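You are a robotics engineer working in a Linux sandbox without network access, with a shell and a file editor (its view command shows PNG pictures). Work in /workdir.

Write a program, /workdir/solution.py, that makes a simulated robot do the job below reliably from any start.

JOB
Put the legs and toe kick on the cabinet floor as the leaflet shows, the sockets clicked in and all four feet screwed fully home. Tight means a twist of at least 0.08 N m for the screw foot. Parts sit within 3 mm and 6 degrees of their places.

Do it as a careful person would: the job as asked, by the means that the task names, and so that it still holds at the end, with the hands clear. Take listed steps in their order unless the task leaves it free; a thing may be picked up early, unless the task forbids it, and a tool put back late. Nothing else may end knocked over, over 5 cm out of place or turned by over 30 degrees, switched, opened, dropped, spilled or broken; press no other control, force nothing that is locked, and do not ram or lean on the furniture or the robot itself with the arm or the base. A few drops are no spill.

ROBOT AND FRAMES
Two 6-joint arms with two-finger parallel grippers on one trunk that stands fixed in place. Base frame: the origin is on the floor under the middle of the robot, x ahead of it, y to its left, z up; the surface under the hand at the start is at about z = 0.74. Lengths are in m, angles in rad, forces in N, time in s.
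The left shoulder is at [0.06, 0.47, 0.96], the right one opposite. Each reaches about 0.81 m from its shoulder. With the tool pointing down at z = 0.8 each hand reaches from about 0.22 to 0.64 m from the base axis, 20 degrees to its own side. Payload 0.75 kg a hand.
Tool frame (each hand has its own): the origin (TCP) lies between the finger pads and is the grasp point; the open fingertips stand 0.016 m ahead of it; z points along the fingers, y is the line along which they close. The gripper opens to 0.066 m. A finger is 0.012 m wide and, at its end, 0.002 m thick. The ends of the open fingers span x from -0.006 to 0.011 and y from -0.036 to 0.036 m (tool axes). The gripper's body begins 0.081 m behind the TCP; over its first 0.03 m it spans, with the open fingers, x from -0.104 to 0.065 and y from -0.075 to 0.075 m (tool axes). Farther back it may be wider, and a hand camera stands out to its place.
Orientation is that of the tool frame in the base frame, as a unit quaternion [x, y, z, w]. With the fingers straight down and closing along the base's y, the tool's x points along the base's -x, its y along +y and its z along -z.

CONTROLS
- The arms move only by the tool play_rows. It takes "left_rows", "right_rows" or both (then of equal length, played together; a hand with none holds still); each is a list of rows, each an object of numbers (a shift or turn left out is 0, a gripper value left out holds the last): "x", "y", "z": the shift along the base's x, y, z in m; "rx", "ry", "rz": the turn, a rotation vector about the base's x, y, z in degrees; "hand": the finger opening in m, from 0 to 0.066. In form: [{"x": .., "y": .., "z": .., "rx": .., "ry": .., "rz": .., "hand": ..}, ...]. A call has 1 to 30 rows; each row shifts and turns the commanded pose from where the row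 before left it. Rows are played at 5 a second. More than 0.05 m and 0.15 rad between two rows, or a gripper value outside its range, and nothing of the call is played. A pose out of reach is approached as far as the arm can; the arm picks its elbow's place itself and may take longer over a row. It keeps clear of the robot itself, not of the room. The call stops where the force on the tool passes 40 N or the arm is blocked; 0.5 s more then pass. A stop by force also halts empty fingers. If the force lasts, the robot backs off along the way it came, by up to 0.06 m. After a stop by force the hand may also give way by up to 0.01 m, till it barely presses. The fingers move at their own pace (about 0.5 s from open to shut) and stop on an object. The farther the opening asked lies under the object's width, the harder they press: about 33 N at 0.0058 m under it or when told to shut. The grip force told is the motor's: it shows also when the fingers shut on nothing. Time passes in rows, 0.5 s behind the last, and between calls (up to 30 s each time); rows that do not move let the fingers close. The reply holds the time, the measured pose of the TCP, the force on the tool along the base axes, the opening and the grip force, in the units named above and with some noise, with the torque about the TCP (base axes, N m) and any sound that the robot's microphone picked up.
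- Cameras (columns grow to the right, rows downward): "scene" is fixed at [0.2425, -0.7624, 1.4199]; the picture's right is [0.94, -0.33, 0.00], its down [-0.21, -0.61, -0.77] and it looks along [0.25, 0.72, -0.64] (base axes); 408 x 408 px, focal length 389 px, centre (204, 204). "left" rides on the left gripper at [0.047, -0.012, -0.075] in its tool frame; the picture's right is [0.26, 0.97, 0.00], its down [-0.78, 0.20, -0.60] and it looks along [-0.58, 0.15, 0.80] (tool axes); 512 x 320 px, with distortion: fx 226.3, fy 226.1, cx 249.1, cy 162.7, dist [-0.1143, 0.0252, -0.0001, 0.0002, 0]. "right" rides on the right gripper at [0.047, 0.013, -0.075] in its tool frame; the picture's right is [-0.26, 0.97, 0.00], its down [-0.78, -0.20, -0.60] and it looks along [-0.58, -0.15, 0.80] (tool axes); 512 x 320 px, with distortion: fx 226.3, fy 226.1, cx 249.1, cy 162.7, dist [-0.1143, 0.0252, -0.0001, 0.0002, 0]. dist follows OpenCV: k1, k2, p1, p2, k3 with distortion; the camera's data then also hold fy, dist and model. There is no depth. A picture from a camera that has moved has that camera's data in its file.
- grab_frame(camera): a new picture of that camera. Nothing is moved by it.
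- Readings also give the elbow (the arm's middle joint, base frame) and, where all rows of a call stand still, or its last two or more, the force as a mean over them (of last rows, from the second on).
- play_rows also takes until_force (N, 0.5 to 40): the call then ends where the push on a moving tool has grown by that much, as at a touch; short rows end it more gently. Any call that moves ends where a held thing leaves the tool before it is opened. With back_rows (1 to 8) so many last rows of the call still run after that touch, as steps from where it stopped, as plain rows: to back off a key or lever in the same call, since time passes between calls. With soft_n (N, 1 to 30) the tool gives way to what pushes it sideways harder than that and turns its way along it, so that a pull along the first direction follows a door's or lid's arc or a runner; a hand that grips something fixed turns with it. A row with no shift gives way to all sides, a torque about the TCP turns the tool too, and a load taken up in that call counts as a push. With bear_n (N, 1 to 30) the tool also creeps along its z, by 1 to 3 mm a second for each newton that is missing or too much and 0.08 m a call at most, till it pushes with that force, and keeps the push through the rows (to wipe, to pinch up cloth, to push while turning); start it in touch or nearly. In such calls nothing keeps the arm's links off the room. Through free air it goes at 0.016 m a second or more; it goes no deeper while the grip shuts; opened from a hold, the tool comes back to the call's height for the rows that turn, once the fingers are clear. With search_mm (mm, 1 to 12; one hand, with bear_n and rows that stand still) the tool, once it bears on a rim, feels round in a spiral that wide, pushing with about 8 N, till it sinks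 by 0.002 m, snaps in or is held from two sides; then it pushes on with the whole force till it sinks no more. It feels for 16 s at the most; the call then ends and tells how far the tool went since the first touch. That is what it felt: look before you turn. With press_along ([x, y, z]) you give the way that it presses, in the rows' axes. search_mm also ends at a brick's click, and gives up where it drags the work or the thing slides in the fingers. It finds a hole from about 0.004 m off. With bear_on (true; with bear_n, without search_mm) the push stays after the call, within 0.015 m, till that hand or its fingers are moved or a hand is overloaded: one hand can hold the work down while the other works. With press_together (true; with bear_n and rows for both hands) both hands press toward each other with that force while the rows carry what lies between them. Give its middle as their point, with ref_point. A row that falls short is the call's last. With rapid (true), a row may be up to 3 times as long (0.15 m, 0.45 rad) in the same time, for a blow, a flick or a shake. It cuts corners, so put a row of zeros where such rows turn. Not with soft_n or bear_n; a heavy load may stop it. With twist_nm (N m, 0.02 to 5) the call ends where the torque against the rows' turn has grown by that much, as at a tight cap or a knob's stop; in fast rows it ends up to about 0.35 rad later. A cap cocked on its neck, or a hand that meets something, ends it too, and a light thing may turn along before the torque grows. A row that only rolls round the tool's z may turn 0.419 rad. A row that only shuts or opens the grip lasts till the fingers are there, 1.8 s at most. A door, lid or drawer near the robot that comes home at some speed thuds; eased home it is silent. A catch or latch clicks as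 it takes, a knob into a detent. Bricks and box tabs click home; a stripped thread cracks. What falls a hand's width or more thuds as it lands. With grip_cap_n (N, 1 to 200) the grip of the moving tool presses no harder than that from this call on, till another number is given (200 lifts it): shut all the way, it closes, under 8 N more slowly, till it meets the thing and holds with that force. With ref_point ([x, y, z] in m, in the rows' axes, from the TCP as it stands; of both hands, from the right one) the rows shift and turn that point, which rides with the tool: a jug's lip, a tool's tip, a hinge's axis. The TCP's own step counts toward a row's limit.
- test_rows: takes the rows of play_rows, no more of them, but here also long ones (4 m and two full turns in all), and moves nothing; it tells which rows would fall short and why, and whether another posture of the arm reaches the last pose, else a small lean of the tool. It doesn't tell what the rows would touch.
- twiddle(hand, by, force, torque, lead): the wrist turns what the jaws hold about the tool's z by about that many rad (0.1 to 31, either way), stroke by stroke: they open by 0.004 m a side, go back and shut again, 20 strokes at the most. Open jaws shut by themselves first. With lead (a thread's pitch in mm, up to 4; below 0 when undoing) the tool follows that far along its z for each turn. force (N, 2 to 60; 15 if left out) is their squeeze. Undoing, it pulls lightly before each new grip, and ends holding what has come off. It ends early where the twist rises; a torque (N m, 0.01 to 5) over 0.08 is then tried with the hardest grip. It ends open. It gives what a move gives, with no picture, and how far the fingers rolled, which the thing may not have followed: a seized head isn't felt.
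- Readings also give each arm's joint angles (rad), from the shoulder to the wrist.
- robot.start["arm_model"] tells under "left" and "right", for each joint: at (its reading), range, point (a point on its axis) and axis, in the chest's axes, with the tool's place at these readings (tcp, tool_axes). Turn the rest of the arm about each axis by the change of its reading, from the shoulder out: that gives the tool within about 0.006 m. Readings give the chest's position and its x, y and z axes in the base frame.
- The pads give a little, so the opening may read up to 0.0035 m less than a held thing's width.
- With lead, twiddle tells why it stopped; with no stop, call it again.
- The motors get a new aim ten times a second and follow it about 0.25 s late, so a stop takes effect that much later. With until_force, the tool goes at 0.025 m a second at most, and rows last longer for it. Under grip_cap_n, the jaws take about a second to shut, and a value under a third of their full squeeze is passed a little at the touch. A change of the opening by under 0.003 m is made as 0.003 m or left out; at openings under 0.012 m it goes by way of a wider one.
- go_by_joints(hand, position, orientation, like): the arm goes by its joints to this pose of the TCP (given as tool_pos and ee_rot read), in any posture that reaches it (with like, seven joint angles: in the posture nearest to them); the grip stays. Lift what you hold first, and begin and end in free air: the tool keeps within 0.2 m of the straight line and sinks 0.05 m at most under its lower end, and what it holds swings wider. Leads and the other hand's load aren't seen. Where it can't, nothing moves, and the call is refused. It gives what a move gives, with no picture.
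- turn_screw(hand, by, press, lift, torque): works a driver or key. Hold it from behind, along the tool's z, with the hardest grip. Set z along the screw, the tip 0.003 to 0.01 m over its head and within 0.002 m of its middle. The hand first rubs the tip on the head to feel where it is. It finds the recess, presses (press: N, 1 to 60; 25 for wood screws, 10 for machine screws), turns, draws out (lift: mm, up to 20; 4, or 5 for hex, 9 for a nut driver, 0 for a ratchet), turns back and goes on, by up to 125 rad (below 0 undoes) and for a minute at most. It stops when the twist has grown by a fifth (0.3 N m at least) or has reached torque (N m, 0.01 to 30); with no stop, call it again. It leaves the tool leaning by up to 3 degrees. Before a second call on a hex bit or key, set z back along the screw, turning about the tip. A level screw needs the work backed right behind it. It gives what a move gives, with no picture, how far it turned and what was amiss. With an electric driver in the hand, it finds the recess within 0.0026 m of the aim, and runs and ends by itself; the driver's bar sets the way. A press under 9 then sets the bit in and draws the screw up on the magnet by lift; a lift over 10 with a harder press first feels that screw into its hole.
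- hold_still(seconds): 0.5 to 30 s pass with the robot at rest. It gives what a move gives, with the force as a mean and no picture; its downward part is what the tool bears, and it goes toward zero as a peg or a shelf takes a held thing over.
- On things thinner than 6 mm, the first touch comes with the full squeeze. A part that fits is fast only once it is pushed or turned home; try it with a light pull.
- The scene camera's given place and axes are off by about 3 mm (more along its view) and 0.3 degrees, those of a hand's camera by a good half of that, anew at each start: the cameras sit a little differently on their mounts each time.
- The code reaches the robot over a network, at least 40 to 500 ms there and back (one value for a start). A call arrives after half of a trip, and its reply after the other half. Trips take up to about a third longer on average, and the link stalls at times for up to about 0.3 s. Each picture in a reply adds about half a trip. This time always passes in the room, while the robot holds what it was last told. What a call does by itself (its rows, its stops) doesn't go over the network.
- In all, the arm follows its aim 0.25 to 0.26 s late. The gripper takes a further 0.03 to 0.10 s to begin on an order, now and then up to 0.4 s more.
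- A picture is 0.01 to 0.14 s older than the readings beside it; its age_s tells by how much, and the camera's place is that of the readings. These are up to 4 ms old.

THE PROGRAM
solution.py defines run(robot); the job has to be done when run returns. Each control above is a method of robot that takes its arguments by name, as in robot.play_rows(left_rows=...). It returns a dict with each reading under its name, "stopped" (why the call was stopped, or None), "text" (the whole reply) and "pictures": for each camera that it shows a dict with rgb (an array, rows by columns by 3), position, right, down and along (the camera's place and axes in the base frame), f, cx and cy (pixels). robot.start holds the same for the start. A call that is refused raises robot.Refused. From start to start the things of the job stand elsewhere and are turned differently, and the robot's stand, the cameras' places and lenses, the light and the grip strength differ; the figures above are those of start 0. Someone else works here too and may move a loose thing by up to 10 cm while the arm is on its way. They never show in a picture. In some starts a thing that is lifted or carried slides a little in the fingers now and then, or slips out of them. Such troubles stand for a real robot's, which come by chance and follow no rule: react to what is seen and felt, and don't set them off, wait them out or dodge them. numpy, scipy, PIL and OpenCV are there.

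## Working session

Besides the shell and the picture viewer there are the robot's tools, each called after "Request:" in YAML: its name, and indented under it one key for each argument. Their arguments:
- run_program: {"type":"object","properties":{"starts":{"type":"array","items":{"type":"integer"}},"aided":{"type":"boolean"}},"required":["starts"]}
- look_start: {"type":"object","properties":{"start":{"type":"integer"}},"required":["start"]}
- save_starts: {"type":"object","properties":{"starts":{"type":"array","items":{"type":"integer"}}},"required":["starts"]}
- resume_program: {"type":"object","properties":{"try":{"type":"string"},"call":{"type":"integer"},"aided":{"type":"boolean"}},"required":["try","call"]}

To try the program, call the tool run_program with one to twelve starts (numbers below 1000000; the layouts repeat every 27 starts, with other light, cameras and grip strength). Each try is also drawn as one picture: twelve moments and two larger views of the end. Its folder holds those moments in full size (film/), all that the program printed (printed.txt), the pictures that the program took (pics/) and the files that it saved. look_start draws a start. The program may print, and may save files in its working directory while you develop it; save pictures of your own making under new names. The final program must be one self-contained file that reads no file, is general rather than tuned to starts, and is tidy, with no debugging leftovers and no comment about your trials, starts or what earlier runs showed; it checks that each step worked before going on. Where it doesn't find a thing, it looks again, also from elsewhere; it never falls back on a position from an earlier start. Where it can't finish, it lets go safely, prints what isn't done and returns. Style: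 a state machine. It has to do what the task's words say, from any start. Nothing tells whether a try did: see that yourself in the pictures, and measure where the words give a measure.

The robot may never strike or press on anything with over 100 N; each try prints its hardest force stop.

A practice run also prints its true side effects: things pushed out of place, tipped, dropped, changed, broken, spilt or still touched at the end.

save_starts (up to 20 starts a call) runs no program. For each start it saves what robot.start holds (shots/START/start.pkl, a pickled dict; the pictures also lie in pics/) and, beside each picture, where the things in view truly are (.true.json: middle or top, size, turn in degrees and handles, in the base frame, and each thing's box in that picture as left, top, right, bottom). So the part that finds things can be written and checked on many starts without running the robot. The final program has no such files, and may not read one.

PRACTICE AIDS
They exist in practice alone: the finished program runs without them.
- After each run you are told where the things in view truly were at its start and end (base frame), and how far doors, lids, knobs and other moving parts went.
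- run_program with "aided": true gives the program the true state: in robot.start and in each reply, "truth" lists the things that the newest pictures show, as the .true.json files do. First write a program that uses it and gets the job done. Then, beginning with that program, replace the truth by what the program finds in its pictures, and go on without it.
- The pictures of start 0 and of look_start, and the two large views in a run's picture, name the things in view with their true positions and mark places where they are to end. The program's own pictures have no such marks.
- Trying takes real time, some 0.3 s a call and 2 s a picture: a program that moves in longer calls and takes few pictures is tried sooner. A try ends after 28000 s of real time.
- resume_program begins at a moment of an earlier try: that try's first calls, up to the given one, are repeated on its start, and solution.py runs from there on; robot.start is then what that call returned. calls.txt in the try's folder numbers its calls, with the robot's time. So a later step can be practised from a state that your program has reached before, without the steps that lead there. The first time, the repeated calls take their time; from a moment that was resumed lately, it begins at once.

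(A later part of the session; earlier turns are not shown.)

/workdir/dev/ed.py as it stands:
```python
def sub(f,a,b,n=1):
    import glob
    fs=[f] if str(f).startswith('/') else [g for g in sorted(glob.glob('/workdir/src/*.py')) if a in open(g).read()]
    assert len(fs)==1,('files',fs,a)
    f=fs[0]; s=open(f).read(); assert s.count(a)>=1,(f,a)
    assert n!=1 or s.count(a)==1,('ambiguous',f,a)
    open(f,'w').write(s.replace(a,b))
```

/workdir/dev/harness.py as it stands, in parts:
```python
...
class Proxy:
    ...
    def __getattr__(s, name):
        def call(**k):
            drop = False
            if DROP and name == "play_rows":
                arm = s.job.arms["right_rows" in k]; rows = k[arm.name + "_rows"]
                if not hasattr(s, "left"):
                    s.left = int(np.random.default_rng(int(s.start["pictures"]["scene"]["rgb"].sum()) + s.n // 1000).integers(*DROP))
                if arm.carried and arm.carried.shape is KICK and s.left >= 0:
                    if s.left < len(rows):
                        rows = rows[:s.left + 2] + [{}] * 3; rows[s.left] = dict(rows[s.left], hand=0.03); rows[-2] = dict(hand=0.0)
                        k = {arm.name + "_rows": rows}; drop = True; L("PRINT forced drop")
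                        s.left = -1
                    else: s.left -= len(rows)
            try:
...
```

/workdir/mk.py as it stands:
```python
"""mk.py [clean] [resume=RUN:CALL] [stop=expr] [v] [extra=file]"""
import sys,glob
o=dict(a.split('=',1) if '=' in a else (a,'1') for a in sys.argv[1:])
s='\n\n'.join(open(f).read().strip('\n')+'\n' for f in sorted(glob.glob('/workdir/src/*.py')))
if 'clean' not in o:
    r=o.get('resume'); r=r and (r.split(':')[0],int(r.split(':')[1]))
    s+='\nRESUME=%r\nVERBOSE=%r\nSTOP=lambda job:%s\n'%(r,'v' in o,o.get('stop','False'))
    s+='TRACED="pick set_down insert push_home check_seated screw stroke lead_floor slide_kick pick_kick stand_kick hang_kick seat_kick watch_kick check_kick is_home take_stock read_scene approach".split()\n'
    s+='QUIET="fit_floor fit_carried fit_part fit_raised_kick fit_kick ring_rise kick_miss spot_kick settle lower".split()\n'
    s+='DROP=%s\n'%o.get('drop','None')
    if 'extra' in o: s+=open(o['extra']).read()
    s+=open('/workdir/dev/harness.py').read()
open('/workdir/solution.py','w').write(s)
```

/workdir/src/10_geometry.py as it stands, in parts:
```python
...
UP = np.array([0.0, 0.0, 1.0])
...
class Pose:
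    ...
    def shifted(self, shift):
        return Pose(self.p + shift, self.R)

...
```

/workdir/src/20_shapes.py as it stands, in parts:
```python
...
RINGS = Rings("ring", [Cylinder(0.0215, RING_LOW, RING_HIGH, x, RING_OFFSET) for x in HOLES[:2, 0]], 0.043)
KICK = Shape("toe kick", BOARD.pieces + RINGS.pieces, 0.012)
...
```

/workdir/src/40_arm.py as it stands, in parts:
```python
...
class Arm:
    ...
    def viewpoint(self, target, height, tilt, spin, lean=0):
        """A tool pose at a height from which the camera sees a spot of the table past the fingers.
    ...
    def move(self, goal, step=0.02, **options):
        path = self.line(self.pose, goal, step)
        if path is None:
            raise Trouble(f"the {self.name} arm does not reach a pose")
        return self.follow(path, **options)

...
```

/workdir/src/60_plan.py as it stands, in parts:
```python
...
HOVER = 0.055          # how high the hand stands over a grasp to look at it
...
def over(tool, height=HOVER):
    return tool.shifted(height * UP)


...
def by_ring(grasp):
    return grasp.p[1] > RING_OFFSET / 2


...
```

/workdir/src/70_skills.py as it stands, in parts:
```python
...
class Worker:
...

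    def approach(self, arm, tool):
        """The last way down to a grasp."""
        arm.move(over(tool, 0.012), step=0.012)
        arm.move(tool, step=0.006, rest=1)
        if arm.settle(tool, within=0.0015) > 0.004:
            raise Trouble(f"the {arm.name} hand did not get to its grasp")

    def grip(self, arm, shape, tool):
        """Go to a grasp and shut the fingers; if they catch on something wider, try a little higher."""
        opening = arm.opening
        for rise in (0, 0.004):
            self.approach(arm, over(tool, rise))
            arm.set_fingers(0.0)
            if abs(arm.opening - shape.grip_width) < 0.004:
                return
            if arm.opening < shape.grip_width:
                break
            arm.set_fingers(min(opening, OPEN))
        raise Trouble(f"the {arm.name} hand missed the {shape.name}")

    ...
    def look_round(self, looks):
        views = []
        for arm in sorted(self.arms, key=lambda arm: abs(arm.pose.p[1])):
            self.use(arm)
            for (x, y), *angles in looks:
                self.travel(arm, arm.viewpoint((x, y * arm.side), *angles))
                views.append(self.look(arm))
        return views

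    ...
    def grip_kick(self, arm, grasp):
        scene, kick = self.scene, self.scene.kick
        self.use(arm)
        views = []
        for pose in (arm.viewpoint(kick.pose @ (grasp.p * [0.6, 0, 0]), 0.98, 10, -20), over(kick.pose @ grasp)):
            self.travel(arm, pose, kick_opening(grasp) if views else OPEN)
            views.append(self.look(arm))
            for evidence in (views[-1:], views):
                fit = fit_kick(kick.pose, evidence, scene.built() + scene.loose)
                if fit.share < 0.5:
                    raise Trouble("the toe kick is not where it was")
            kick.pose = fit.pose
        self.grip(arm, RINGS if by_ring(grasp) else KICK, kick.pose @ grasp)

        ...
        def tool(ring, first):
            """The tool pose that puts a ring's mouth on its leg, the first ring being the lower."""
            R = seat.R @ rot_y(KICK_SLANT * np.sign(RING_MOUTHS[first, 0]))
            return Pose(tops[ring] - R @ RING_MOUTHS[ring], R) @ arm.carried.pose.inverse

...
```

View /workdir/runs/043_start21/film.png

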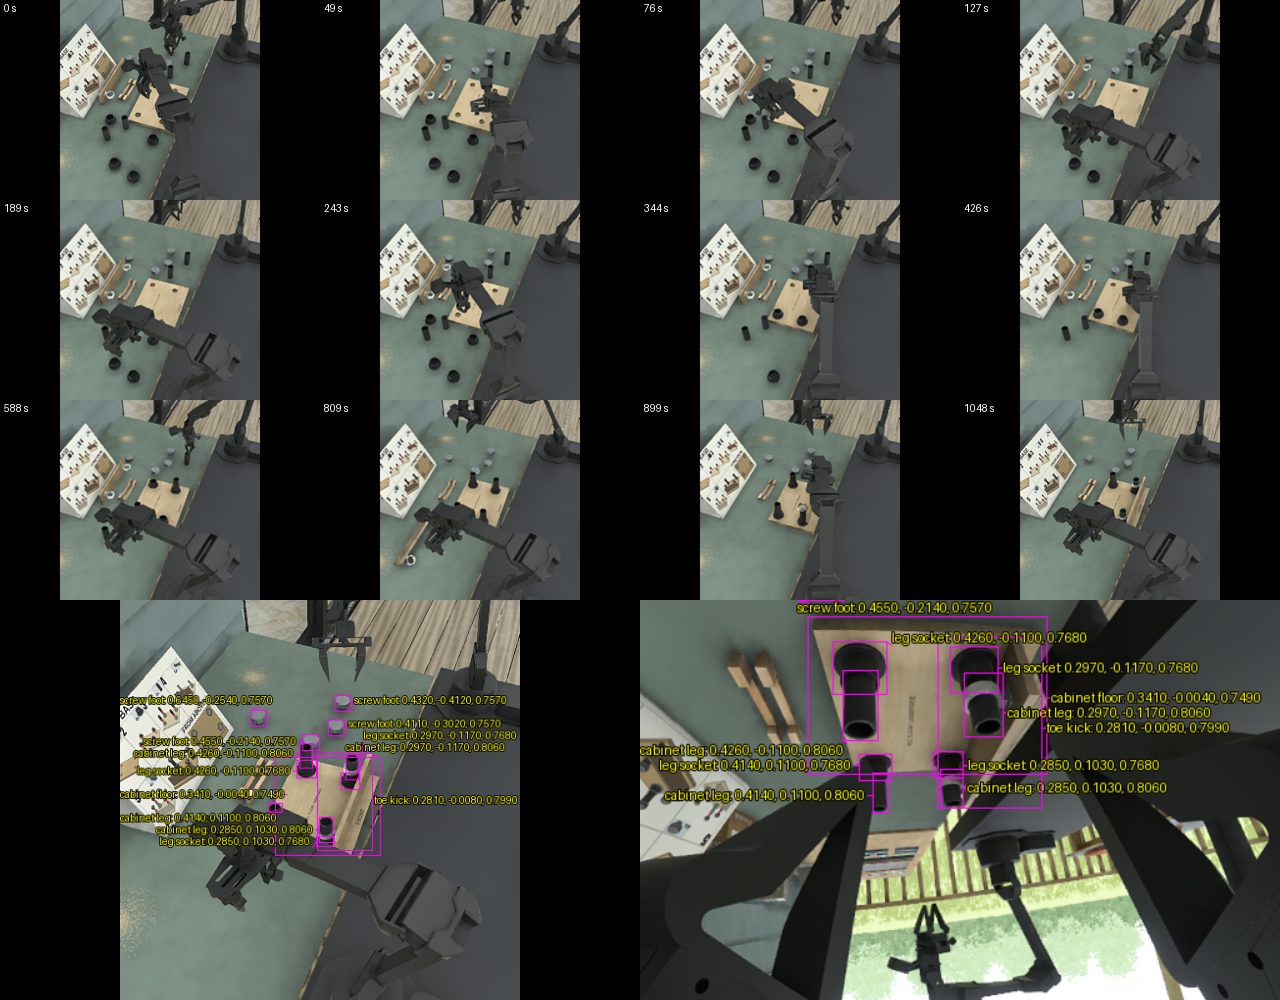

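```bash
cd /workdir && cat dev/ed.py && python - <<'E'
exec(open('/workdir/dev/ed.py').read())
sub(0,'''    def approach(self, arm, tool):
        """The last way down to a grasp."""
        arm.move(over(tool, 0.012), step=0.012)
''','''    def approach(self, arm, tool, up):
        """The last way down to a grasp."""
        arm.move(tool.shifted(0.012 * up), step=0.012)
''')
sub(0,'''    def grip(self, arm, shape, tool):''','''    def grip(self, arm, shape, tool, up=UP):''')
sub(0,'''            self.approach(arm, over(tool, rise))''','''            self.approach(arm, tool.shifted(rise * up), up)''')
sub(0,'''        views = []
        for pose in (arm.viewpoint(kick.pose @ (grasp.p * [0.6, 0, 0]), 0.98, 10, -20), over(kick.pose @ grasp)):
''','''        views, up = [], kick.pose.R @ (-grasp.R[:, 2] if by_ring(grasp) else UP)
        for pose in (arm.viewpoint(kick.pose @ (grasp.p * [0.6, 0, 0]), 0.98, 10, -20),
                     (kick.pose @ grasp).shifted(HOVER * up)):
''')
sub(0,'''        self.grip(arm, RINGS if by_ring(grasp) else KICK, kick.pose @ grasp)''','''        self.grip(arm, RINGS if by_ring(grasp) else KICK, kick.pose @ grasp, up)''')
E
cat src/50_vision.py; python mk.py v "stop=job.troubles>5 or job.scene.kick_down" "drop=(3,45)"; ls runs | tail -20
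```

```text
def sub(f,a,b,n=1):
    import glob
    fs=[f] if str(f).startswith('/') else [g for g in sorted(glob.glob('/workdir/src/*.py')) if a in open(g).read()]
    assert len(fs)==1,('files',fs,a)
    f=fs[0]; s=open(f).read(); assert s.count(a)>=1,(f,a)
    assert n!=1 or s.count(a)==1,('ambiguous',f,a)
    open(f,'w').write(s.replace(a,b))
# ---------------------------------------------------------------- seeing

MAT_SPOTS = lattice(np.arange(0.27, 0.75, 0.012), np.arange(-0.56, 0.56, 0.012), [TABLE])
CELL = 0.004
PLAN_XS, PLAN_YS = np.arange(0.1, 0.8, CELL), np.arange(-0.62, 0.62, CELL)
FREE_TWISTS = np.eye(6)
LEVEL_TWISTS = FREE_TWISTS[[0, 1, 5]]


def ramp(value, low, high):
    return np.clip((value - low) / (high - low), 0, 1)


def sample(image, pixels):
    """Values of an image between its pixels; NaN outside of it."""
    where = np.clip(pixels, -9, 9999).astype(np.float32).reshape(-1, 1, 2)
    parts = [cv2.remap(image, where[i:i + 30000], None, cv2.INTER_LINEAR, borderValue=(np.nan,) * 4)
             for i in range(0, len(where), 30000)]
    return np.concatenate(parts or [np.zeros(0)]).reshape(pixels.shape[:-1] + image.shape[2:])


class View:
    """A hand camera's picture, its colours taken relative to those of the table's mat."""

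    def __init__(self, arm, picture):
        self.arm = arm
        self.q = arm.ideal.solve(camera_pose(picture) @ arm.mount.inverse)
        self.focal = np.array([picture["f"], picture["fy"]])
        self.centre = np.array([picture["cx"], picture["cy"]]) - 0.5
        self.distortion = picture["dist"][:2]
        self.colour = cv2.GaussianBlur(picture["rgb"].astype(np.float32), (0, 0), 0.7)
        self.update()
        self.fingers = np.zeros(self.colour.shape[:2], np.uint8)
        for piece in fingers(arm.opening):
            self.paint(self.fingers, self.tool @ piece.skin)
        self.colour /= self.mat_colour()

    def update(self):
        self.tool = self.arm.chain.pose(self.q)
        self.pose = self.tool @ self.arm.camera_on(self.arm.chain)

    def mat_colour(self):
        """The mat is the least red of the bright things on the table; its hue is steady for a camera."""
        spots = sample(self.hiding(self.colour), self.pixels(MAT_SPOTS)) + 0.01
        spots = spots[~np.isnan(spots[:, 0])]
        if self.arm.mat is None:
            spots = spots[spots[:, 1] > 0.35 * np.percentile(spots[:, 1], 85)]
            redness = spots[:, 0] / spots[:, 1]
            self.arm.mat = np.median(spots[redness < np.percentile(redness, 8) + 0.05], 0)
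        spots = spots / self.arm.mat
        spots = spots[(abs(spots / spots[:, 1:2] - 1).max(1) < 0.04) & (spots[:, 1] > 0.6)]
        return self.arm.mat * (np.median(spots, 0) if len(spots) > 15 else 1)

    def bent(self, flat):
        square = (flat ** 2).sum(-1, keepdims=True)
        return flat * (1 + self.distortion[0] * square + self.distortion[1] * square ** 2) * self.focal + self.centre

    def flat(self, points):
        local = self.pose.inverse @ points
        return local[..., :2] / np.maximum(local[..., 2:], 1e-3)

    def pixels(self, points):
        return self.bent(self.flat(points))

    def paint(self, mask, points):
        """Fill in the convex hull of some points."""
        points = points[(points - self.pose.p) @ self.pose.R[:, 2] > 0.004]
        if len(points) > 2:
            hull = cv2.convexHull(self.flat(points).astype(np.float32))[:, 0]
            rim = np.linspace(hull, np.roll(hull, -1, 0), 12, axis=1).reshape(-1, 2)
            cv2.fillPoly(mask, [np.clip(self.bent(rim), -5000, 5000).round().astype(np.int32)], 1)

    def cover(self, thing):
        """Count a thing in the hand as one of the fingers."""
        for piece in thing.shape.pieces:
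            self.paint(self.fingers, thing.pose @ piece.skin)

    def hiding(self, image, things=()):
        """The image with NaN where the fingers or these things are."""
        mask = self.fingers.copy()
        for thing in things:
            for piece in thing.shape.pieces:
                self.paint(mask, thing.pose @ piece.skin)
        image = image.astype(np.float32)
        image[cv2.dilate(mask, np.ones((7, 7), np.uint8)) > 0] = np.nan
        return image


def find_edges(view, image, points, normals, reach):
    """Search across predicted edge points for the steepest outward fall of an image.

    Returns the offsets in pixels, how sure each one is (0 to 1, NaN if hidden) and pixels per metre.
    """
    pixels = view.pixels(points)
    direction = (view.pixels(points + 1e-4 * normals) - pixels) / 1e-4
    offsets = np.arange(-reach - 1, reach + 1.1, 0.5)
    profile = sample(image, pixels[:, None] + offsets[:, None] * unit(direction)[:, None])
    fall, offsets = profile[:, :-2] - profile[:, 2:], offsets[1:-1]
    if fall.ndim == 3:
        fall = length(fall)
    hidden = np.isnan(fall[:, len(offsets) // 2])
    peaks = (fall[:, 1:-1] >= fall[:, :-2]) & (fall[:, 1:-1] > fall[:, 2:])
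    merit = np.where(peaks, fall[:, 1:-1], 0) * np.exp(-0.5 * (offsets[1:-1] / reach) ** 2)
    rows, best = np.arange(len(points)), merit.argmax(1)
    before, peak, after = (np.nan_to_num(fall[rows, best + i]) for i in range(3))
    found = offsets[best + 1] + np.clip(0.25 * (before - after) / np.minimum(before - 2 * peak + after, -1e-9), -1, 1)
    sure = ramp(peak, 0.015, 0.06) * peaks[rows, best]
    return found, np.where(hidden, np.nan, sure), np.maximum(length(direction), 1)


class Fit:
    """Moves a thing along some twists until its outlines lie on the edges in (shape, view, image) sights.

    pose is the result, information its inverse covariance from the pictures alone, count the
    number of outline points that were found and share their part of all that were in sight.
    """

    def __init__(self, sights, pose, twists, spread, reaches):
        self.pose, moved, prior = pose, np.zeros(len(twists)), np.diag(1 / np.square(spread))
        for reach in reaches:
            slopes, offsets, sure = self.measure(sights, reach)
            slopes, weights, step = slopes @ twists.T, sure, 0 * moved
            for width in max(reach / 4, 0.4) * np.array([3, 2, 1, 1]):
                weights = sure / (width ** 2 + (offsets - slopes @ step) ** 2)
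                self.information = slopes.T @ (slopes * weights[:, None])
                step = np.linalg.solve(self.information + prior, slopes.T @ (weights * offsets) - prior @ moved)
            self.pose, moved = self.pose.nudged(step @ twists), moved + step
        self.count = sure[abs(offsets - slopes @ step) < 1].sum()
        self.share = self.count / max(len(sure), 1)

    def measure(self, sights, reach):
        found = []
        for shape, view, image in sights:
            points, normals = shape.outline(self.pose.inverse @ view.pose.p)
            points, normals = self.pose @ points, normals @ self.pose.R.T
            blur = max(shape.ribs * view.focal[0] / length(self.pose @ (shape.height * UP) - view.pose.p), 1)
            offsets, sure, scale = find_edges(view, image, points, normals, round(reach * blur ** 0.7))
            slopes = np.c_[normals, np.cross(points - self.pose.p, normals)] * scale[:, None]
            found.append(np.c_[slopes / blur, offsets / blur, sure][~np.isnan(sure)])
        found = np.vstack(found)
        return found[:, :6], found[:, 6], found[:, 7]


def mean_seen(values, least=1):
    """Mean over the first axis of the values that are not NaN; NaN if there are too few."""
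    seen = (~np.isnan(values)).sum(0)
    return np.where(seen >= least, np.nansum(values, 0) / np.maximum(seen, 1), np.nan)


def woodiness(colour):
    return ramp(colour[..., 0], 1.5, 1.8) * ramp(colour[..., 0] / (colour[..., 2] + 0.01), 1.15, 1.3)


def matness(colour):
    green = colour[..., 1:2] + 0.01
    return ramp(-abs(colour / green - 1).max(-1), -0.1, -0.05) * ramp(green[..., 0], 0.4, 0.55)


def spot_table(views):
    """A box for the table, whose edges are those of its mat."""
    xs, ys = np.arange(0.15, 0.6, 0.003), np.arange(-0.7, 0.7, 0.003)
    spots = lattice(xs, ys, [TABLE])
    mat = mean_seen(np.array([sample(v.hiding(matness(v.colour)), v.pixels(spots)) for v in views])).reshape(len(xs), -1)
    rows = mean_seen(mat.T[abs(ys) < 0.5]) > 0.3
    columns = mean_seen(mat[rows]) > 0.6
    if not columns.any():
        raise Trouble("the table is not seen")
    return Box([xs[rows].min(), ys[columns].min(), 0], [1, ys[columns].max(), 2])


def from_above(views, images, z):
    """A plan of what these images show at a height over the table, on average."""
    spots = lattice(PLAN_XS, PLAN_YS, [TABLE + z])
    plan = mean_seen(np.array([sample(image, view.pixels(spots)) for view, image in zip(views, images)]))
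    return plan.reshape(len(PLAN_XS), -1)


def best_match(layers):
    """The pose on the table where (plan, pattern) layers match best; a pattern weighs points near that pose."""
    steps, best = np.arange(-54, 55) * CELL, (-np.inf, None)
    for yaw in np.radians(np.arange(0, 360, 3)):
        local = lattice(steps, steps, [0]) @ rot_z(yaw)
        score = sum(cv2.filter2D(np.nan_to_num(plan), -1, pattern(local).reshape(len(steps), -1).astype(np.float32),
                                 borderType=cv2.BORDER_CONSTANT) for plan, pattern in layers)
        if score.max() > best[0]:
            row, column = np.unravel_index(score.argmax(), score.shape)
            best = (score.max(), upright(PLAN_XS[row], PLAN_YS[column], yaw=yaw))
    return best[1]


def spot_floor(views):
    """Rough pose of the floor, by matching its shape to the wood that is seen."""
    def pattern(local):
        beyond, in_hole = (abs(local) - FLOOR_HALF)[:, :2].max(1), length(local[:, None] - HOLES).min(1) < HOLE_RADIUS
        return np.select([in_hole, beyond < -0.02, beyond < 0, beyond < 0.02], [-1, 0.3, 1, -1])

    wood = from_above(views, [view.hiding(woodiness(view.colour)) for view in views], FLOOR_THICKNESS)
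    return best_match([(2 * wood - 1, pattern)])


def floor_sights(views, floor, built, others):
    """The floor is seen together with the sockets and legs that are built on it."""
    black = [thing for thing in built if thing.shape in (SOCKET, LEG)]
    shape = FloorShape([piece.shifted(floor.inverse @ thing.pose.p)
                        for thing in black for piece in thing.shape.pieces[-2:]])
    others = [thing for thing in [*built, *others] if thing not in black]
    return [(shape, view, view.hiding(np.minimum(view.colour[..., 0], 3), others)) for view in views]


def fit_floor(view, guess, built=(), others=(), spread=(0.01, 0.01, 0.01, 0.03, 0.03, 0.03)):
    """The floor's pose as it appears to one camera, which also takes up that arm's errors."""
    sights = floor_sights([view], guess, built, others)
    fits = [Fit(sights, guess, FREE_TWISTS, spread, reaches) for reaches in ((12, 8, 5, 3, 2, 2), (4, 3, 2, 2, 2))]
    return max(fits, key=lambda fit: fit.count)


def calibrate(arms, sightings, floor):
    """Give the arms the errors that best explain (view, floor fit) pairs; returns the floor's pose."""
    jitter = np.diag(np.repeat([0.0003, 0.0012], 3) ** 2)
    records = [(view, view.pose.inverse @ fit.pose,
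                np.linalg.cholesky(np.linalg.inv(4 * np.linalg.inv(fit.information) + jitter)).T) for view, fit in sightings]

    def unpack(values):
        errors = values[3:].reshape(len(arms), -1) * ERROR_SPREAD
        return floor.nudged(0.01 * values[:3] @ LEVEL_TWISTS), {a: Chain(a.side, e) for a, e in zip(arms, errors)}

    def misfit(values):
        pose, chains = unpack(values)
        misses = [weight @ pose.way_to(chains[v.arm].pose(v.q) @ v.arm.camera_on(chains[v.arm]) @ seen)
                  for v, seen, weight in records]
        return np.r_[values[3:], np.concatenate([miss / (1 + miss @ miss / 50) ** 0.25 for miss in misses])]

    start = np.concatenate([np.zeros(3)] + [arm.chain.errors / ERROR_SPREAD for arm in arms])
    floor, chains = unpack(least_squares(misfit, start, ftol=1e-4, max_nfev=8).x)
    for arm in arms:
        arm.chain = chains[arm]
    return floor


040_start2
040_start3
040_start6
040_start7
040_start8
040_start9
041_start8
042_start16
042_start18
042_start19
042_start20
042_start21
042_start22
042_start23
042_start25
042_start27
042_start31
042_start32
042_start42
043_start21
```

Request:
run_program:
  starts: [28,29,38,43,44,48,51,53]
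  aided: true

```text
start 28: the program ran to its end; ended at 823 s after 378 calls; force stops 0; side effects: cl kick is still touched; picture: runs/044_start28/film.png
truly, at the start (base frame, m): cabinet floor middle [0.411, 0.032, 0.749], turned -94.0 degrees; cabinet leg middle [0.43, 0.315, 0.782], turned -47.0 degrees; cabinet leg middle [0.7, 0.186, 0.782], turned 9.0 degrees; cabinet leg middle [0.364, -0.226, 0.782], turned -89.0 degrees; cabinet leg middle [0.612, -0.189, 0.782], turned 178.0 degrees; toe kick middle [0.621, 0.02, 0.781], turned -90.0 degrees; leg socket middle [0.353, 0.32, 0.76], turned -18.0 degrees; leg socket middle [0.402, 0.449, 0.76], turned -118.0 degrees; leg socket middle [0.549, 0.245, 0.76], turned -70.0 degrees; leg socket middle [0.678, 0.31, 0.76], turned 173.0 degrees; screw foot middle [0.38, -0.36, 0.757], turned -117.0 degrees; screw foot middle [0.463, -0.224, 0.757], turned 177.0 degrees; screw foot middle [0.298, -0.313, 0.757], turned -62.0 degrees; screw foot middle [0.539, -0.234, 0.757], turned 169.0 degrees
truly, at the end (base frame, m): cabinet floor middle [0.357, 0.001, 0.749], turned -95.0 degrees; cabinet leg middle [0.446, 0.104, 0.806], turned -140.0 degrees; cabinet leg middle [0.316, 0.115, 0.806], turned -126.0 degrees; cabinet leg middle [0.428, -0.116, 0.806], turned -9.0 degrees; cabinet leg middle [0.298, -0.105, 0.806], turned -168.0 degrees; toe kick middle [0.621, 0.019, 0.782], turned -90.0 degrees; leg socket middle [0.428, -0.115, 0.768], turned -120.0 degrees; leg socket middle [0.446, 0.104, 0.768], turned -174.0 degrees; leg socket middle [0.298, -0.105, 0.768], turned 119.0 degrees; screw foot middle [0.38, -0.36, 0.757], turned -117.0 degrees; screw foot middle [0.463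, -0.224, 0.757], turned 177.0 degrees; screw foot middle [0.298, -0.313, 0.757], turned -62.0 degrees; screw foot middle [0.539, -0.234, 0.757], turned 169.0 degrees; leaflet middle [0.813, -0.107, 0.873], turned -93.0 degrees
KICK: '>=' not supported between instances of 'function' and 'int'
  BUG TypeError
RECOVER: '>=' not supported between instances of 'function' and 'int'
  BUG TypeError
RECOVER: '>=' not supported between instances of 'function' and 'int'
  BUG TypeError
RECOVER: '>=' not supported between instances of 'function' and 'int'
  BUG TypeError
RECOVER: '>=' not supported between instances of 'function' and 'int'
  BUG TypeError
RECOVER: '>=' not supported between instances of 'function' and 'int'
  BUG TypeError
troubles 6 calls 378

start 29: the program ran to its end; ended at 960 s after 402 calls; force stops 0; side effects: cl kick is still touched; picture: runs/044_start29/film.png
truly, at the start (base frame, m): cabinet floor middle [0.465, -0.06, 0.749], turned -93.0 degrees; cabinet leg middle [0.638, 0.159, 0.782], turned 177.0 degrees; cabinet leg middle [0.705, 0.171, 0.782], turned 70.0 degrees; cabinet leg middle [0.642, -0.373, 0.782], turned -80.0 degrees; cabinet leg middle [0.581, -0.427, 0.782], turned 30.0 degrees; toe kick middle [0.671, -0.13, 0.781], turned -90.0 degrees; leg socket middle [0.552, 0.34, 0.76], turned 172.0 degrees; leg socket middle [0.363, 0.185, 0.76], turned 145.0 degrees; leg socket middle [0.405, 0.309, 0.76], turned 110.0 degrees; leg socket middle [0.48, 0.213, 0.76], turned -179.0 degrees; screw foot middle [0.457, -0.454, 0.757], turned -130.0 degrees; screw foot middle [0.478, -0.3, 0.757], turned -82.0 degrees; screw foot middle [0.666, -0.523, 0.757], turned 162.0 degrees; screw foot middle [0.397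, -0.279, 0.757], turned 174.0 degrees
truly, at the end (base frame, m): cabinet floor middle [0.389, 0.0, 0.749], turned -95.0 degrees; cabinet leg middle [0.479, 0.102, 0.806], turned 74.0 degrees; cabinet leg middle [0.349, 0.114, 0.806], turned -76.0 degrees; cabinet leg middle [0.329, -0.105, 0.806], turned -112.0 degrees; cabinet leg middle [0.458, -0.118, 0.806], turned 142.0 degrees; toe kick middle [0.673, -0.262, 0.782], turned -89.0 degrees; leg socket middle [0.479, 0.102, 0.768], turned 56.0 degrees; leg socket middle [0.35, 0.114, 0.768], turned 122.0 degrees; leg socket middle [0.458, -0.117, 0.768], turned 141.0 degrees; leg socket middle [0.329, -0.105, 0.768], turned 156.0 degrees; screw foot middle [0.457, -0.454, 0.757], turned -130.0 degrees; screw foot middle [0.478, -0.3, 0.757], turned -82.0 degrees; screw foot middle [0.666, -0.523, 0.757], turned 162.0 degrees; screw foot middle [0.397, -0.279, 0.757], turned 174.0 degrees; leaflet middle [0.873, -0.176, 0.873], turned -85.0 degrees
KICK: '>=' not supported between instances of 'function' and 'int'
  BUG TypeError
RECOVER: '>=' not supported between instances of 'function' and 'int'
  BUG TypeError
RECOVER: '>=' not supported between instances of 'function' and 'int'
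  BUG TypeError
RECOVER: '>=' not supported between instances of 'function' and 'int'
  BUG TypeError
RECOVER: '>=' not supported between instances of 'function' and 'int'
  BUG TypeError
RECOVER: '>=' not supported between instances of 'function' and 'int'
  BUG TypeError
troubles 6 calls 402

start 38: the program ran to its end; ended at 819 s after 360 calls; force stops 0; side effects: cl kick is still touched; picture: runs/044_start38/film.png
truly, at the start (base frame, m): cabinet floor middle [0.416, -0.05, 0.749], turned -87.0 degrees; cabinet leg middle [0.688, -0.145, 0.782], turned 23.0 degrees; cabinet leg middle [0.445, 0.232, 0.782], turned 166.0 degrees; cabinet leg middle [0.552, -0.286, 0.782], turned 55.0 degrees; cabinet leg middle [0.445, -0.312, 0.782], turned 158.0 degrees; toe kick middle [0.621, -0.08, 0.781], turned -90.0 degrees; leg socket middle [0.473, 0.364, 0.76], turned -45.0 degrees; leg socket middle [0.311, 0.302, 0.76], turned -134.0 degrees; leg socket middle [0.551, 0.231, 0.76], turned -173.0 degrees; leg socket middle [0.663, 0.132, 0.76], turned 142.0 degrees; screw foot middle [0.555, -0.471, 0.757], turned 90.0 degrees; screw foot middle [0.307, -0.361, 0.757], turned 159.0 degrees; screw foot middle [0.43, -0.521, 0.757], turned 168.0 degrees; screw foot middle [0.424, -0.39, 0.757], turned 72.0 degrees
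truly, at the end (base frame, m): cabinet floor middle [0.362, -0.011, 0.749], turned -88.0 degrees; cabinet leg middle [0.31, 0.097, 0.806], turned 65.0 degrees; cabinet leg middle [0.439, 0.101, 0.806], turned 78.0 degrees; cabinet leg middle [0.316, -0.123, 0.806], turned 103.0 degrees; cabinet leg middle [0.446, -0.119, 0.806], turned -106.0 degrees; toe kick middle [0.621, -0.08, 0.782], turned -90.0 degrees; leg socket middle [0.439, 0.101, 0.768], turned -150.0 degrees; leg socket middle [0.309, 0.097, 0.768], turned -157.0 degrees; leg socket middle [0.446, -0.119, 0.768], turned -137.0 degrees; leg socket middle [0.316, -0.123, 0.768], turned 105.0 degrees; screw foot middle [0.555, -0.471, 0.757], turned 90.0 degrees; screw foot middle [0.307, -0.361, 0.757], turned 159.0 degrees; screw foot middle [0.43, -0.521, 0.757], turned 168.0 degrees; screw foot middle [0.424, -0.39, 0.757], turned 72.0 degrees; leaflet middle [0.85, -0.187, 0.873], turned -88.0 degrees
KICK: '>=' not supported between instances of 'function' and 'int'
  BUG TypeError
RECOVER: '>=' not supported between instances of 'function' and 'int'
  BUG TypeError
RECOVER: '>=' not supported between instances of 'function' and 'int'
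  BUG TypeError
RECOVER: '>=' not supported between instances of 'function' and 'int'
  BUG TypeError
RECOVER: '>=' not supported between instances of 'function' and 'int'
  BUG TypeError
RECOVER: '>=' not supported between instances of 'function' and 'int'
  BUG TypeError
troubles 6 calls 360

start 43: the program ran to its end; ended at 864 s after 372 calls; force stops 1, the hardest at 40 N; side effects: cl kick is still touched; picture: runs/044_start43/film.png
truly, at the start (base frame, m): cabinet floor middle [0.426, -0.073, 0.749], turned -89.0 degrees; cabinet leg middle [0.476, 0.208, 0.782], turned 150.0 degrees; cabinet leg middle [0.486, 0.13, 0.782], turned -101.0 degrees; cabinet leg middle [0.745, -0.327, 0.782], turned 9.0 degrees; cabinet leg middle [0.444, -0.299, 0.782], turned -170.0 degrees; toe kick middle [0.621, -0.08, 0.781], turned -90.0 degrees; leg socket middle [0.301, 0.162, 0.76], turned -74.0 degrees; leg socket middle [0.453, 0.286, 0.76], turned 173.0 degrees; leg socket middle [0.393, 0.193, 0.76], turned -20.0 degrees; leg socket middle [0.604, 0.203, 0.76], turned -117.0 degrees; screw foot middle [0.324, -0.335, 0.757], turned 121.0 degrees; screw foot middle [0.317, -0.521, 0.757], turned -104.0 degrees; screw foot middle [0.419, -0.389, 0.757], turned -165.0 degrees; screw foot middle [0.55, -0.404, 0.757], turned 145.0 degrees
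truly, at the end (base frame, m): cabinet floor middle [0.338, -0.059, 0.749], turned -83.0 degrees; cabinet leg middle [0.274, 0.044, 0.806], turned 118.0 degrees; cabinet leg middle [0.403, 0.061, 0.806], turned -173.0 degrees; cabinet leg middle [0.302, -0.174, 0.806], turned -44.0 degrees; cabinet leg middle [0.432, -0.157, 0.806], turned -65.0 degrees; toe kick middle [0.621, -0.08, 0.782], turned -90.0 degrees; leg socket middle [0.274, 0.044, 0.768], turned -69.0 degrees; leg socket middle [0.403, 0.061, 0.768], turned 104.0 degrees; leg socket middle [0.302, -0.174, 0.768], turned -37.0 degrees; leg socket middle [0.431, -0.157, 0.768], turned -75.0 degrees; screw foot middle [0.324, -0.335, 0.757], turned 121.0 degrees; screw foot middle [0.317, -0.521, 0.757], turned -104.0 degrees; screw foot middle [0.419, -0.389, 0.757], turned -165.0 degrees; screw foot middle [0.55, -0.404, 0.757], turned 145.0 degrees; leaflet middle [0.813, -0.066, 0.873], turned -94.0 degrees
KICK: '>=' not supported between instances of 'function' and 'int'
  BUG TypeError
RECOVER: '>=' not supported between instances of 'function' and 'int'
  BUG TypeError
RECOVER: '>=' not supported between instances of 'function' and 'int'
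  BUG TypeError
RECOVER: '>=' not supported between instances of 'function' and 'int'
  BUG TypeError
RECOVER: '>=' not supported between instances of 'function' and 'int'
  BUG TypeError
RECOVER: '>=' not supported between instances of 'function' and 'int'
  BUG TypeError
troubles 6 calls 372

start 44: the program ran to its end; ended at 1082 s after 453 calls; force stops 0; side effects: cl kick is still touched; picture: runs/044_start44/film.png
truly, at the start (base frame, m): cabinet floor middle [0.485, -0.049, 0.749], turned -91.0 degrees; cabinet leg middle [0.462, 0.164, 0.782], turned 18.0 degrees; cabinet leg middle [0.398, 0.169, 0.782], turned 21.0 degrees; cabinet leg middle [0.36, -0.461, 0.782], turned -175.0 degrees; cabinet leg middle [0.575, -0.341, 0.782], turned -122.0 degrees; toe kick middle [0.716, -0.093, 0.781], turned -83.0 degrees; leg socket middle [0.722, 0.288, 0.76], turned 101.0 degrees; leg socket middle [0.611, 0.384, 0.76], turned 167.0 degrees; leg socket middle [0.558, 0.209, 0.76], turned 95.0 degrees; leg socket middle [0.486, 0.405, 0.76], turned -153.0 degrees; screw foot middle [0.352, -0.331, 0.757], turned -109.0 degrees; screw foot middle [0.493, -0.295, 0.757], turned -175.0 degrees; screw foot middle [0.554, -0.47, 0.757], turned 0.0 degrees; screw foot middle [0.665, -0.45, 0.757], turned 24.0 degrees
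truly, at the end (base frame, m): cabinet floor middle [0.385, 0.004, 0.749], turned -85.0 degrees; cabinet leg middle [0.455, 0.121, 0.806], turned -16.0 degrees; cabinet leg middle [0.326, 0.11, 0.806], turned 54.0 degrees; cabinet leg middle [0.345, -0.11, 0.806], turned -110.0 degrees; cabinet leg middle [0.474, -0.098, 0.806], turned -5.0 degrees; toe kick middle [0.727, -0.092, 0.793], turned -82.0 degrees; leg socket middle [0.474, -0.098, 0.768], turned 48.0 degrees; leg socket middle [0.455, 0.121, 0.768], turned 57.0 degrees; leg socket middle [0.325, 0.109, 0.768], turned 66.0 degrees; leg socket middle [0.345, -0.11, 0.768], turned 168.0 degrees; screw foot middle [0.352, -0.331, 0.757], turned -109.0 degrees; screw foot middle [0.493, -0.295, 0.757], turned -175.0 degrees; screw foot middle [0.554, -0.47, 0.757], turned 0.0 degrees; screw foot middle [0.665, -0.45, 0.757], turned 24.0 degrees; leaflet middle [0.89, -0.071, 0.873], turned -87.0 degrees
SOCKETS: the socket is not where it was
SOCKETS: the socket is not where it was
KICK: '>=' not supported between instances of 'function' and 'int'
  BUG TypeError
RECOVER: '>=' not supported between instances of 'function' and 'int'
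  BUG TypeError
RECOVER: '>=' not supported between instances of 'function' and 'int'
  BUG TypeError
RECOVER: '>=' not supported between instances of 'function' and 'int'
  BUG TypeError
troubles 6 calls 453

start 48: the program ran to its end; ended at 1004 s after 386 calls; force stops 0; side effects: cl kick is still touched; picture: runs/044_start48/film.png
truly, at the start (base frame, m): cabinet floor middle [0.344, -0.004, 0.749], turned -87.0 degrees; cabinet leg middle [0.447, 0.191, 0.782], turned -106.0 degrees; cabinet leg middle [0.503, 0.282, 0.782], turned -101.0 degrees; cabinet leg middle [0.312, -0.362, 0.782], turned -136.0 degrees; cabinet leg middle [0.365, -0.218, 0.782], turned -129.0 degrees; toe kick middle [0.611, -0.042, 0.781], turned 93.0 degrees; leg socket middle [0.297, 0.418, 0.76], turned 98.0 degrees; leg socket middle [0.289, 0.217, 0.76], turned 23.0 degrees; leg socket middle [0.4, 0.394, 0.76], turned 96.0 degrees; leg socket middle [0.533, 0.188, 0.76], turned 108.0 degrees; screw foot middle [0.455, -0.214, 0.757], turned 82.0 degrees; screw foot middle [0.411, -0.302, 0.757], turned -63.0 degrees; screw foot middle [0.645, -0.254, 0.757], turned 107.0 degrees; screw foot middle [0.432, -0.412, 0.757], turned -94.0 degrees
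truly, at the end (base frame, m): cabinet floor middle [0.344, -0.003, 0.749], turned -87.0 degrees; cabinet leg middle [0.419, 0.111, 0.806], turned 170.0 degrees; cabinet leg middle [0.288, 0.104, 0.806], turned -137.0 degrees; toe kick middle [0.603, -0.255, 0.779], turned 94.0 degrees; leg socket middle [0.289, 0.104, 0.768], turned 14.0 degrees; leg socket middle [0.3, -0.116, 0.768], turned 43.0 degrees; leg socket middle [0.419, 0.111, 0.768], turned 19.0 degrees; screw foot middle [0.455, -0.214, 0.757], turned 82.0 degrees; screw foot middle [0.411, -0.302, 0.757], turned -63.0 degrees; screw foot middle [0.519, -0.284, 0.757], turned 94.0 degrees; screw foot middle [0.432, -0.412, 0.757], turned -94.0 degrees; leaflet middle [0.782, 0.021, 0.873], turned -86.0 degrees
KICK: the toe kick is not where it was
KICK: '>=' not supported between instances of 'function' and 'int'
  BUG TypeError
RECOVER: '>=' not supported between instances of 'function' and 'int'
  BUG TypeError
RECOVER: '>=' not supported between instances of 'function' and 'int'
  BUG TypeError
RECOVER: '>=' not supported between instances of 'function' and 'int'
  BUG TypeError
RECOVER: '>=' not supported between instances of 'function' and 'int'
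  BUG TypeError
troubles 6 calls 386

start 51: the program ran to its end; ended at 1260 s after 511 calls; force stops 1, the hardest at 40 N; side effects: cl kick is still touched; picture: runs/044_start51/film.png
truly, at the start (base frame, m): cabinet floor middle [0.413, -0.007, 0.749], turned -86.0 degrees; cabinet leg middle [0.529, 0.286, 0.782], turned 62.0 degrees; cabinet leg middle [0.688, 0.039, 0.782], turned -141.0 degrees; cabinet leg middle [0.489, -0.337, 0.782], turned 41.0 degrees; cabinet leg middle [0.585, -0.349, 0.782], turned 115.0 degrees; toe kick middle [0.621, -0.03, 0.781], turned -90.0 degrees; leg socket middle [0.548, 0.367, 0.76], turned -142.0 degrees; leg socket middle [0.357, 0.217, 0.76], turned -57.0 degrees; leg socket middle [0.374, 0.418, 0.76], turned 45.0 degrees; leg socket middle [0.322, 0.326, 0.76], turned -83.0 degrees; screw foot middle [0.337, -0.359, 0.757], turned 91.0 degrees; screw foot middle [0.559, -0.229, 0.757], turned 16.0 degrees; screw foot middle [0.463, -0.446, 0.757], turned 96.0 degrees; screw foot middle [0.426, -0.23, 0.757], turned 107.0 degrees
truly, at the end (base frame, m): cabinet floor middle [0.368, 0.008, 0.749], turned -81.0 degrees; cabinet leg middle [0.429, 0.13, 0.806], turned -34.0 degrees; cabinet leg middle [0.301, 0.109, 0.806], turned -26.0 degrees; cabinet leg middle [0.464, -0.088, 0.806], turned 157.0 degrees; cabinet leg middle [0.336, -0.108, 0.806], turned 169.0 degrees; toe kick middle [0.595, -0.298, 0.777], turned -83.0 degrees; leg socket middle [0.429, 0.13, 0.768], turned 172.0 degrees; leg socket middle [0.301, 0.109, 0.768], turned -77.0 degrees; leg socket middle [0.465, -0.087, 0.768], turned 63.0 degrees; leg socket middle [0.336, -0.108, 0.768], turned -107.0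 degrees; screw foot middle [0.337, -0.359, 0.757], turned 91.0 degrees; screw foot middle [0.497, -0.251, 0.757], turned 15.0 degrees; screw foot middle [0.463, -0.446, 0.757], turned 96.0 degrees; screw foot middle [0.426, -0.23, 0.757], turned 107.0 degrees; leaflet middle [0.825, -0.053, 0.873], turned -91.0 degrees
LEGS: the left arm does not reach a pose
KICK: the toe kick is not where it was
KICK: '>=' not supported between instances of 'function' and 'int'
  BUG TypeError
RECOVER: '>=' not supported between instances of 'function' and 'int'
  BUG TypeError
RECOVER: '>=' not supported between instances of 'function' and 'int'
  BUG TypeError
RECOVER: '>=' not supported between instances of 'function' and 'int'
  BUG TypeError
troubles 6 calls 511

start 53: the program ran to its end; ended at 929 s after 384 calls; force stops 0; side effects: cl kick is still touched; picture: runs/044_start53/film.png
truly, at the start (base frame, m): cabinet floor middle [0.406, -0.077, 0.749], turned -92.0 degrees; cabinet leg middle [0.312, 0.144, 0.782], turned 88.0 degrees; cabinet leg middle [0.371, 0.175, 0.782], turned 11.0 degrees; cabinet leg middle [0.613, -0.278, 0.782], turned -2.0 degrees; cabinet leg middle [0.535, -0.371, 0.782], turned 112.0 degrees; toe kick middle [0.639, 0.01, 0.781], turned 87.0 degrees; leg socket middle [0.464, 0.178, 0.76], turned 96.0 degrees; leg socket middle [0.372, 0.297, 0.76], turned -151.0 degrees; leg socket middle [0.724, 0.242, 0.76], turned 17.0 degrees; leg socket middle [0.536, 0.298, 0.76], turned 68.0 degrees; screw foot middle [0.398, -0.535, 0.757], turned 13.0 degrees; screw foot middle [0.407, -0.399, 0.757], turned -15.0 degrees; screw foot middle [0.486, -0.3, 0.757], turned -72.0 degrees; screw foot middle [0.345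, -0.29, 0.757], turned -146.0 degrees
truly, at the end (base frame, m): cabinet floor middle [0.34, -0.055, 0.749], turned -83.0 degrees; cabinet leg middle [0.278, 0.049, 0.806], turned 37.0 degrees; cabinet leg middle [0.406, 0.063, 0.806], turned -52.0 degrees; cabinet leg middle [0.303, -0.17, 0.806], turned 52.0 degrees; cabinet leg middle [0.432, -0.155, 0.806], turned -129.0 degrees; toe kick middle [0.624, -0.299, 0.779], turned 86.0 degrees; leg socket middle [0.277, 0.048, 0.768], turned 86.0 degrees; leg socket middle [0.302, -0.17, 0.768], turned -177.0 degrees; leg socket middle [0.406, 0.063, 0.768], turned 31.0 degrees; leg socket middle [0.432, -0.155, 0.768], turned 97.0 degrees; screw foot middle [0.398, -0.535, 0.757], turned 13.0 degrees; screw foot middle [0.407, -0.399, 0.757], turned -15.0 degrees; screw foot middle [0.486, -0.3, 0.757], turned -72.0 degrees; screw foot middle [0.345, -0.29, 0.757], turned -146.0 degrees; leaflet middle [0.836, -0.159, 0.873], turned -96.0 degrees
KICK: '>=' not supported between instances of 'function' and 'int'
  BUG TypeError
RECOVER: '>=' not supported between instances of 'function' and 'int'
  BUG TypeError
RECOVER: '>=' not supported between instances of 'function' and 'int'
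  BUG TypeError
RECOVER: '>=' not supported between instances of 'function' and 'int'
  BUG TypeError
RECOVER: '>=' not supported between instances of 'function' and 'int'
  BUG TypeError
RECOVER: '>=' not supported between instances of 'function' and 'int'
  BUG TypeError
troubles 6 calls 384
```

```bash
cd /workdir && sed -i 's/if not hasattr(s, "left"):/if "left" not in s.__dict__:/' dev/harness.py && for s in 48 51; do echo == $s; grep -n "PRINT" runs/044_start$s/log.txt | head -3; done; grep -n "does not reach a pose" -B22 -A3 runs/044_start51/log.txt | cut -c1-200 | head -50; for s in 48 51; do grep -n "PRINT KICK: the toe kick is not" -B22 runs/044_start$s/log.txt | cut -c1-170; done
```

```text
== 48
442:PRINT KICK: the toe kick is not where it was
522:PRINT KICK: '>=' not supported between instances of 'function' and 'int'
552:PRINT RECOVER: '>=' not supported between instances of 'function' and 'int'
== 51
468:PRINT LEGS: the left arm does not reach a pose
582:PRINT KICK: the toe kick is not where it was
683:PRINT KICK: '>=' not supported between instances of 'function' and 'int'
446-  > approach R <[ 602.8 -176.7  809.9] y-88.2 l20.6> [   0.    0. 1000.] #319
447-    #320 t688 r 10  p [ 593.8 -175.8  820.2] F [5.5 0.9 4.9] M [-27.  30.   5.] o38.1 
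448-    #321 t690 r 5  p [ 592.  -176.8  803.1] F [-5.1 -2.   4.2] M [-26.  34.  12.] o38.1 
449-      #322 t691 r 3  p [ 595.4 -175.   808.1] F [ 2.3  1.2 -6.5] M [ 8.  2. -1.] o38.1 
450-      #323 t692 r 3  p [ 592.4 -177.9  804.1] F [13.4  6.6 -5.5] M [ 19. -33.  -7.] o38.1 
451-      #324 t693 r 3  p [ 594.1 -176.6  805.4] F [24.  10.2 -4.6] M [-18.  33.   9.] o38.1 
452-    =settle#324 1.0
453-  #325 t695 r 4  p [ 593.3 -176.   806.2] F [-6.6 -3.  -0.1] M [ 11. -13.  -7.] o11.8 
454-  #326 t701 r 29  p [ 593.  -421.8  809. ] F [ 4.   0.9 -2.1] M [-16. -23.  -9.] o11.5 
455-  #327 t702 r 4  p [ 593.1 -422.8  809.5] F [ 1.7  0.5 -6.6] M [ -9. -31. -13.] o36.4 
456-  #328 t704 r 5  p [ 591.5 -423.7  861.1] F [-3.3  1.  -7.9] M [  7. -33. -14.] o36.4 
457-STEP LEGS call 328 t704 cpu16
458-> pick L leg@<[696.2  38.6 739.1] y0.0 l0.0> <[686.7  45.1 822.2] y145.8 l62.0> #328
459-  #329 t711 r 30  p [ 374.6 -407.3 1012.4] F [14.   1.5  1.7] M [ 14. -36.   1.] o66.1 
460-  #330 t714 r 14  p [ 292.4 -424.3 1023. ] F [12.2  0.8  3. ] M [ 12. -11.   2.] o66.1 
461-  #331 t721 l 30  p [642.1  76.  861.1] F [-21.5  15.9   3.5] M [19. 40.  2.] o66.1 
462-  #332 t722 l 4  p [642.3  75.7 861.4] F [-18.3  14.9   4.3] M [17. 35.  2.] o66.1 
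463-  =fit_part#333 <[701.2  36.  738.3] y0.0 l0.0> share 0.83 n 89
464-  #334 t729 l 30  p [680.1  45.5 862.4] F [-22.6  14.8   1.8] M [-16. -37.  -4.] o66.1 
465-  #335 t735 l 28  p [688.3  40.3 835.9] F [-21.4  15.8   6.6] M [19. 42.  3.] o66.1 
466-  > approach L <[691.7  42.5 821.4] y145.8 l62.0> [   0.    0. 1000.] #335
467-    #336 t737 l 7  p [692.3  43.6 824.6] F [-6.2  4.1  5.6] M [27. 37. -2.] o66.1 
468:PRINT LEGS: the left arm does not reach a pose
469-STEP RECOVER call 336 t737 cpu17
470-#337 t739 l 4  p [692.3  43.7 824.2] F [-6.4  4.6  5.7] M [26. 36.  1.] o66.1 
471-#338 t742 l 14  p [693.4  44.9 870.1] F [ 7.7 -5.  -7.4] M [ -6. -21.   0.] o66.1 
420-    =settle#305 1.1
421-  #306 t746 r 4  p [ 647.5 -253.9  770. ] F [-5.1 -1.1  3.8] M [-5. 43.  6.] o46.2 
422-  #307 t748 r 3  p [ 648.2 -254.   788.2] F [22.8  7.2 -7.8] M [ 16. -34.  -5.] o46.2 
423-> set_down R <[ 520. -280.  773.] y-157.6 l25.0> <[ 520. -280.  740.] y0.0 l0.0> #307
424-  #308 t753 r 23  p [ 518.1 -285.9  791. ] F [15.   5.8 -8.1] M [-6. 18.  1.] o46.2 
425-  =fit_carried#309 <[13.3 -0.1 30.5] y-142.2 l24.4>
426-  #310 t755 r 4  p [ 519.9 -284.2  781.6] F [-9.7 -5.3  5.5] M [-17.  38.   2.] o46.2 
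427-    #311 t757 r 4  p [ 520.5 -283.9  777.7] F [-9.7 -3.6  5.5] M [-17.  20.   5.] o46.2 
428-    #312 t758 r 4  p [ 519.9 -284.4  772.8] F [4.2 1.8 5.1] M [-12.  42.   0.] o46.2 
429-    #313 t760 r 4  p [ 520.4 -284.1  769.8] F [2.7 0.9 8.9] M [-8. 40. -1.] o46.2 
430-  =lower#313 1.1
431-  #314 t762 r 4  p [ 519.  -284.9  766.3] F [-3.7 -0.9  3.5] M [ 11. -29.   3.] o66.0 
432-  #315 t764 r 5  p [ 517.1 -286.   820. ] F [-3.8 -0.3 -9.8] M [  9. -33.   6.] o66.0 
433-STEP KICK call 315 t764 cpu16
434-> slide_kick R <[-147.     0.    68.3] y-173.6 l26.7> <[-147.    0.   70.] y180.0 l20.0> [22] #315
435-  #316 t771 r 29  p [ 548.  -196.   980.9] F [-22.  -12.4  -6.9] M [  6. -29.  -1.] o66.0 
436-  =fit_kick#317 <[636.4 -34.2 740. ] y95.6 l0.0> share 0.75 n 117
437-  =fit_kick#317 <[636.4 -34.2 740. ] y95.6 l0.0> share 0.75 n 117
438-  #318 t779 r 30  p [ 636.3 -192.7  862.7] F [-2.6 -0.9 -5.9] M [ 20. -26.  -8.] o45.0 
439-  #319 t784 r 21  p [ 647.5 -189.6  863.1] F [5.2 1.9 5.2] M [-22.  35.   8.] o45.0 
440-  =fit_kick#320 <[638.5 -30.4 740. ] y95.4 l0.0> share 0.51 n 108
441-  =fit_kick#320 <[636.8 -34.2 740. ] y94.9 l0.0> share 0.48 n 178
442:PRINT KICK: the toe kick is not where it was
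560-    #413 t948 l 4  p [307.3 117.1 840.2] F [ 2.4 -4.9  7.3] M [37. 17. -5.] o30.5 
561-    #414 t949 l 4  p [307.2 117.1 836.3] F [ 0.6 -1.1  4.9] M [25. 17.  0.] o30.5 
562-    #415 t950 l 4  p [307.  117.  831.3] F [ 1.3 -1.2  5.6] M [28. 18.  0.] o30.5 
563-    #416 t952 l 4  p [307.1 116.9 825.8] F [ 3.5 -4.7  5.5] M [30. 26.  4.] o30.2 
564-  =lower#416 -0.6
565-  > push_home L <[309.  109.8 829.6] y124.5 l0.6> -0.6 #416
566-    #417 t953 l 4  p [307.3 117.1 824.7] F [  6.8 -10.8  13.7] M [34. -3.  4.] o30.2 
567-    = True
568-  #418 t954 l 4  p [307.2 116.8 824.7] F [-4.7  4.2 -2.8] M [-27.  -6.   5.] o30.2 
569-  #419 t956 l 4  p [307.7 116.9 824.8] F [ 0.1 -0.9 -1.3] M [31.  9. -4.] o66.1 
570-  #420 t957 l 5  p [305.4 119.9 872.8] F [-1.3  1.5 -9.8] M [-33. -32.  -3.] o66.1 
571-  > check_seated L leg 0 #420
572-    =fit_floor#421 <[375.8   8.6 739.5] y-80.9 l0.3> share 0.95 n 336
573-    =fit_part#421 <[309.7 108.9 760.2] y-80.9 l0.3> share 0.55 n 74
574-STEP KICK call 421 t957 cpu21
575-> pick_kick R <[ 0.  0. 70.] y-0.0 l20.0> <[ 0.  0. 70.] y-0.0 l20.0> #421
576-  #422 t963 l 24  p [ 291.1  422.4 1020.9] F [11.6 -3.4  2.4] M [-9. -2.  0.] o66.1 
577-  #423 t968 r 22  p [ 495.3 -325.3  978. ] F [-11.9  -4.   -1.9] M [-16.  31.   2.] o66.1 
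578-  =fit_kick#424 <[ 608.8 -277.7  740. ] y-89.9 l0.0> share 0.93 n 193
579-  =fit_kick#424 <[ 608.8 -277.7  740. ] y-89.9 l0.0> share 0.93 n 193
580-  #425 t975 r 30  p [ 599.7 -278.4  861.4] F [-15.9  -3.4   0.7] M [-12.  -9.   1.] o36.1 
581-  =fit_kick#426 <[ 611.3 -272.7  740. ] y-86.3 l0.0> share 0.32 n 49
582:PRINT KICK: the toe kick is not where it was
```

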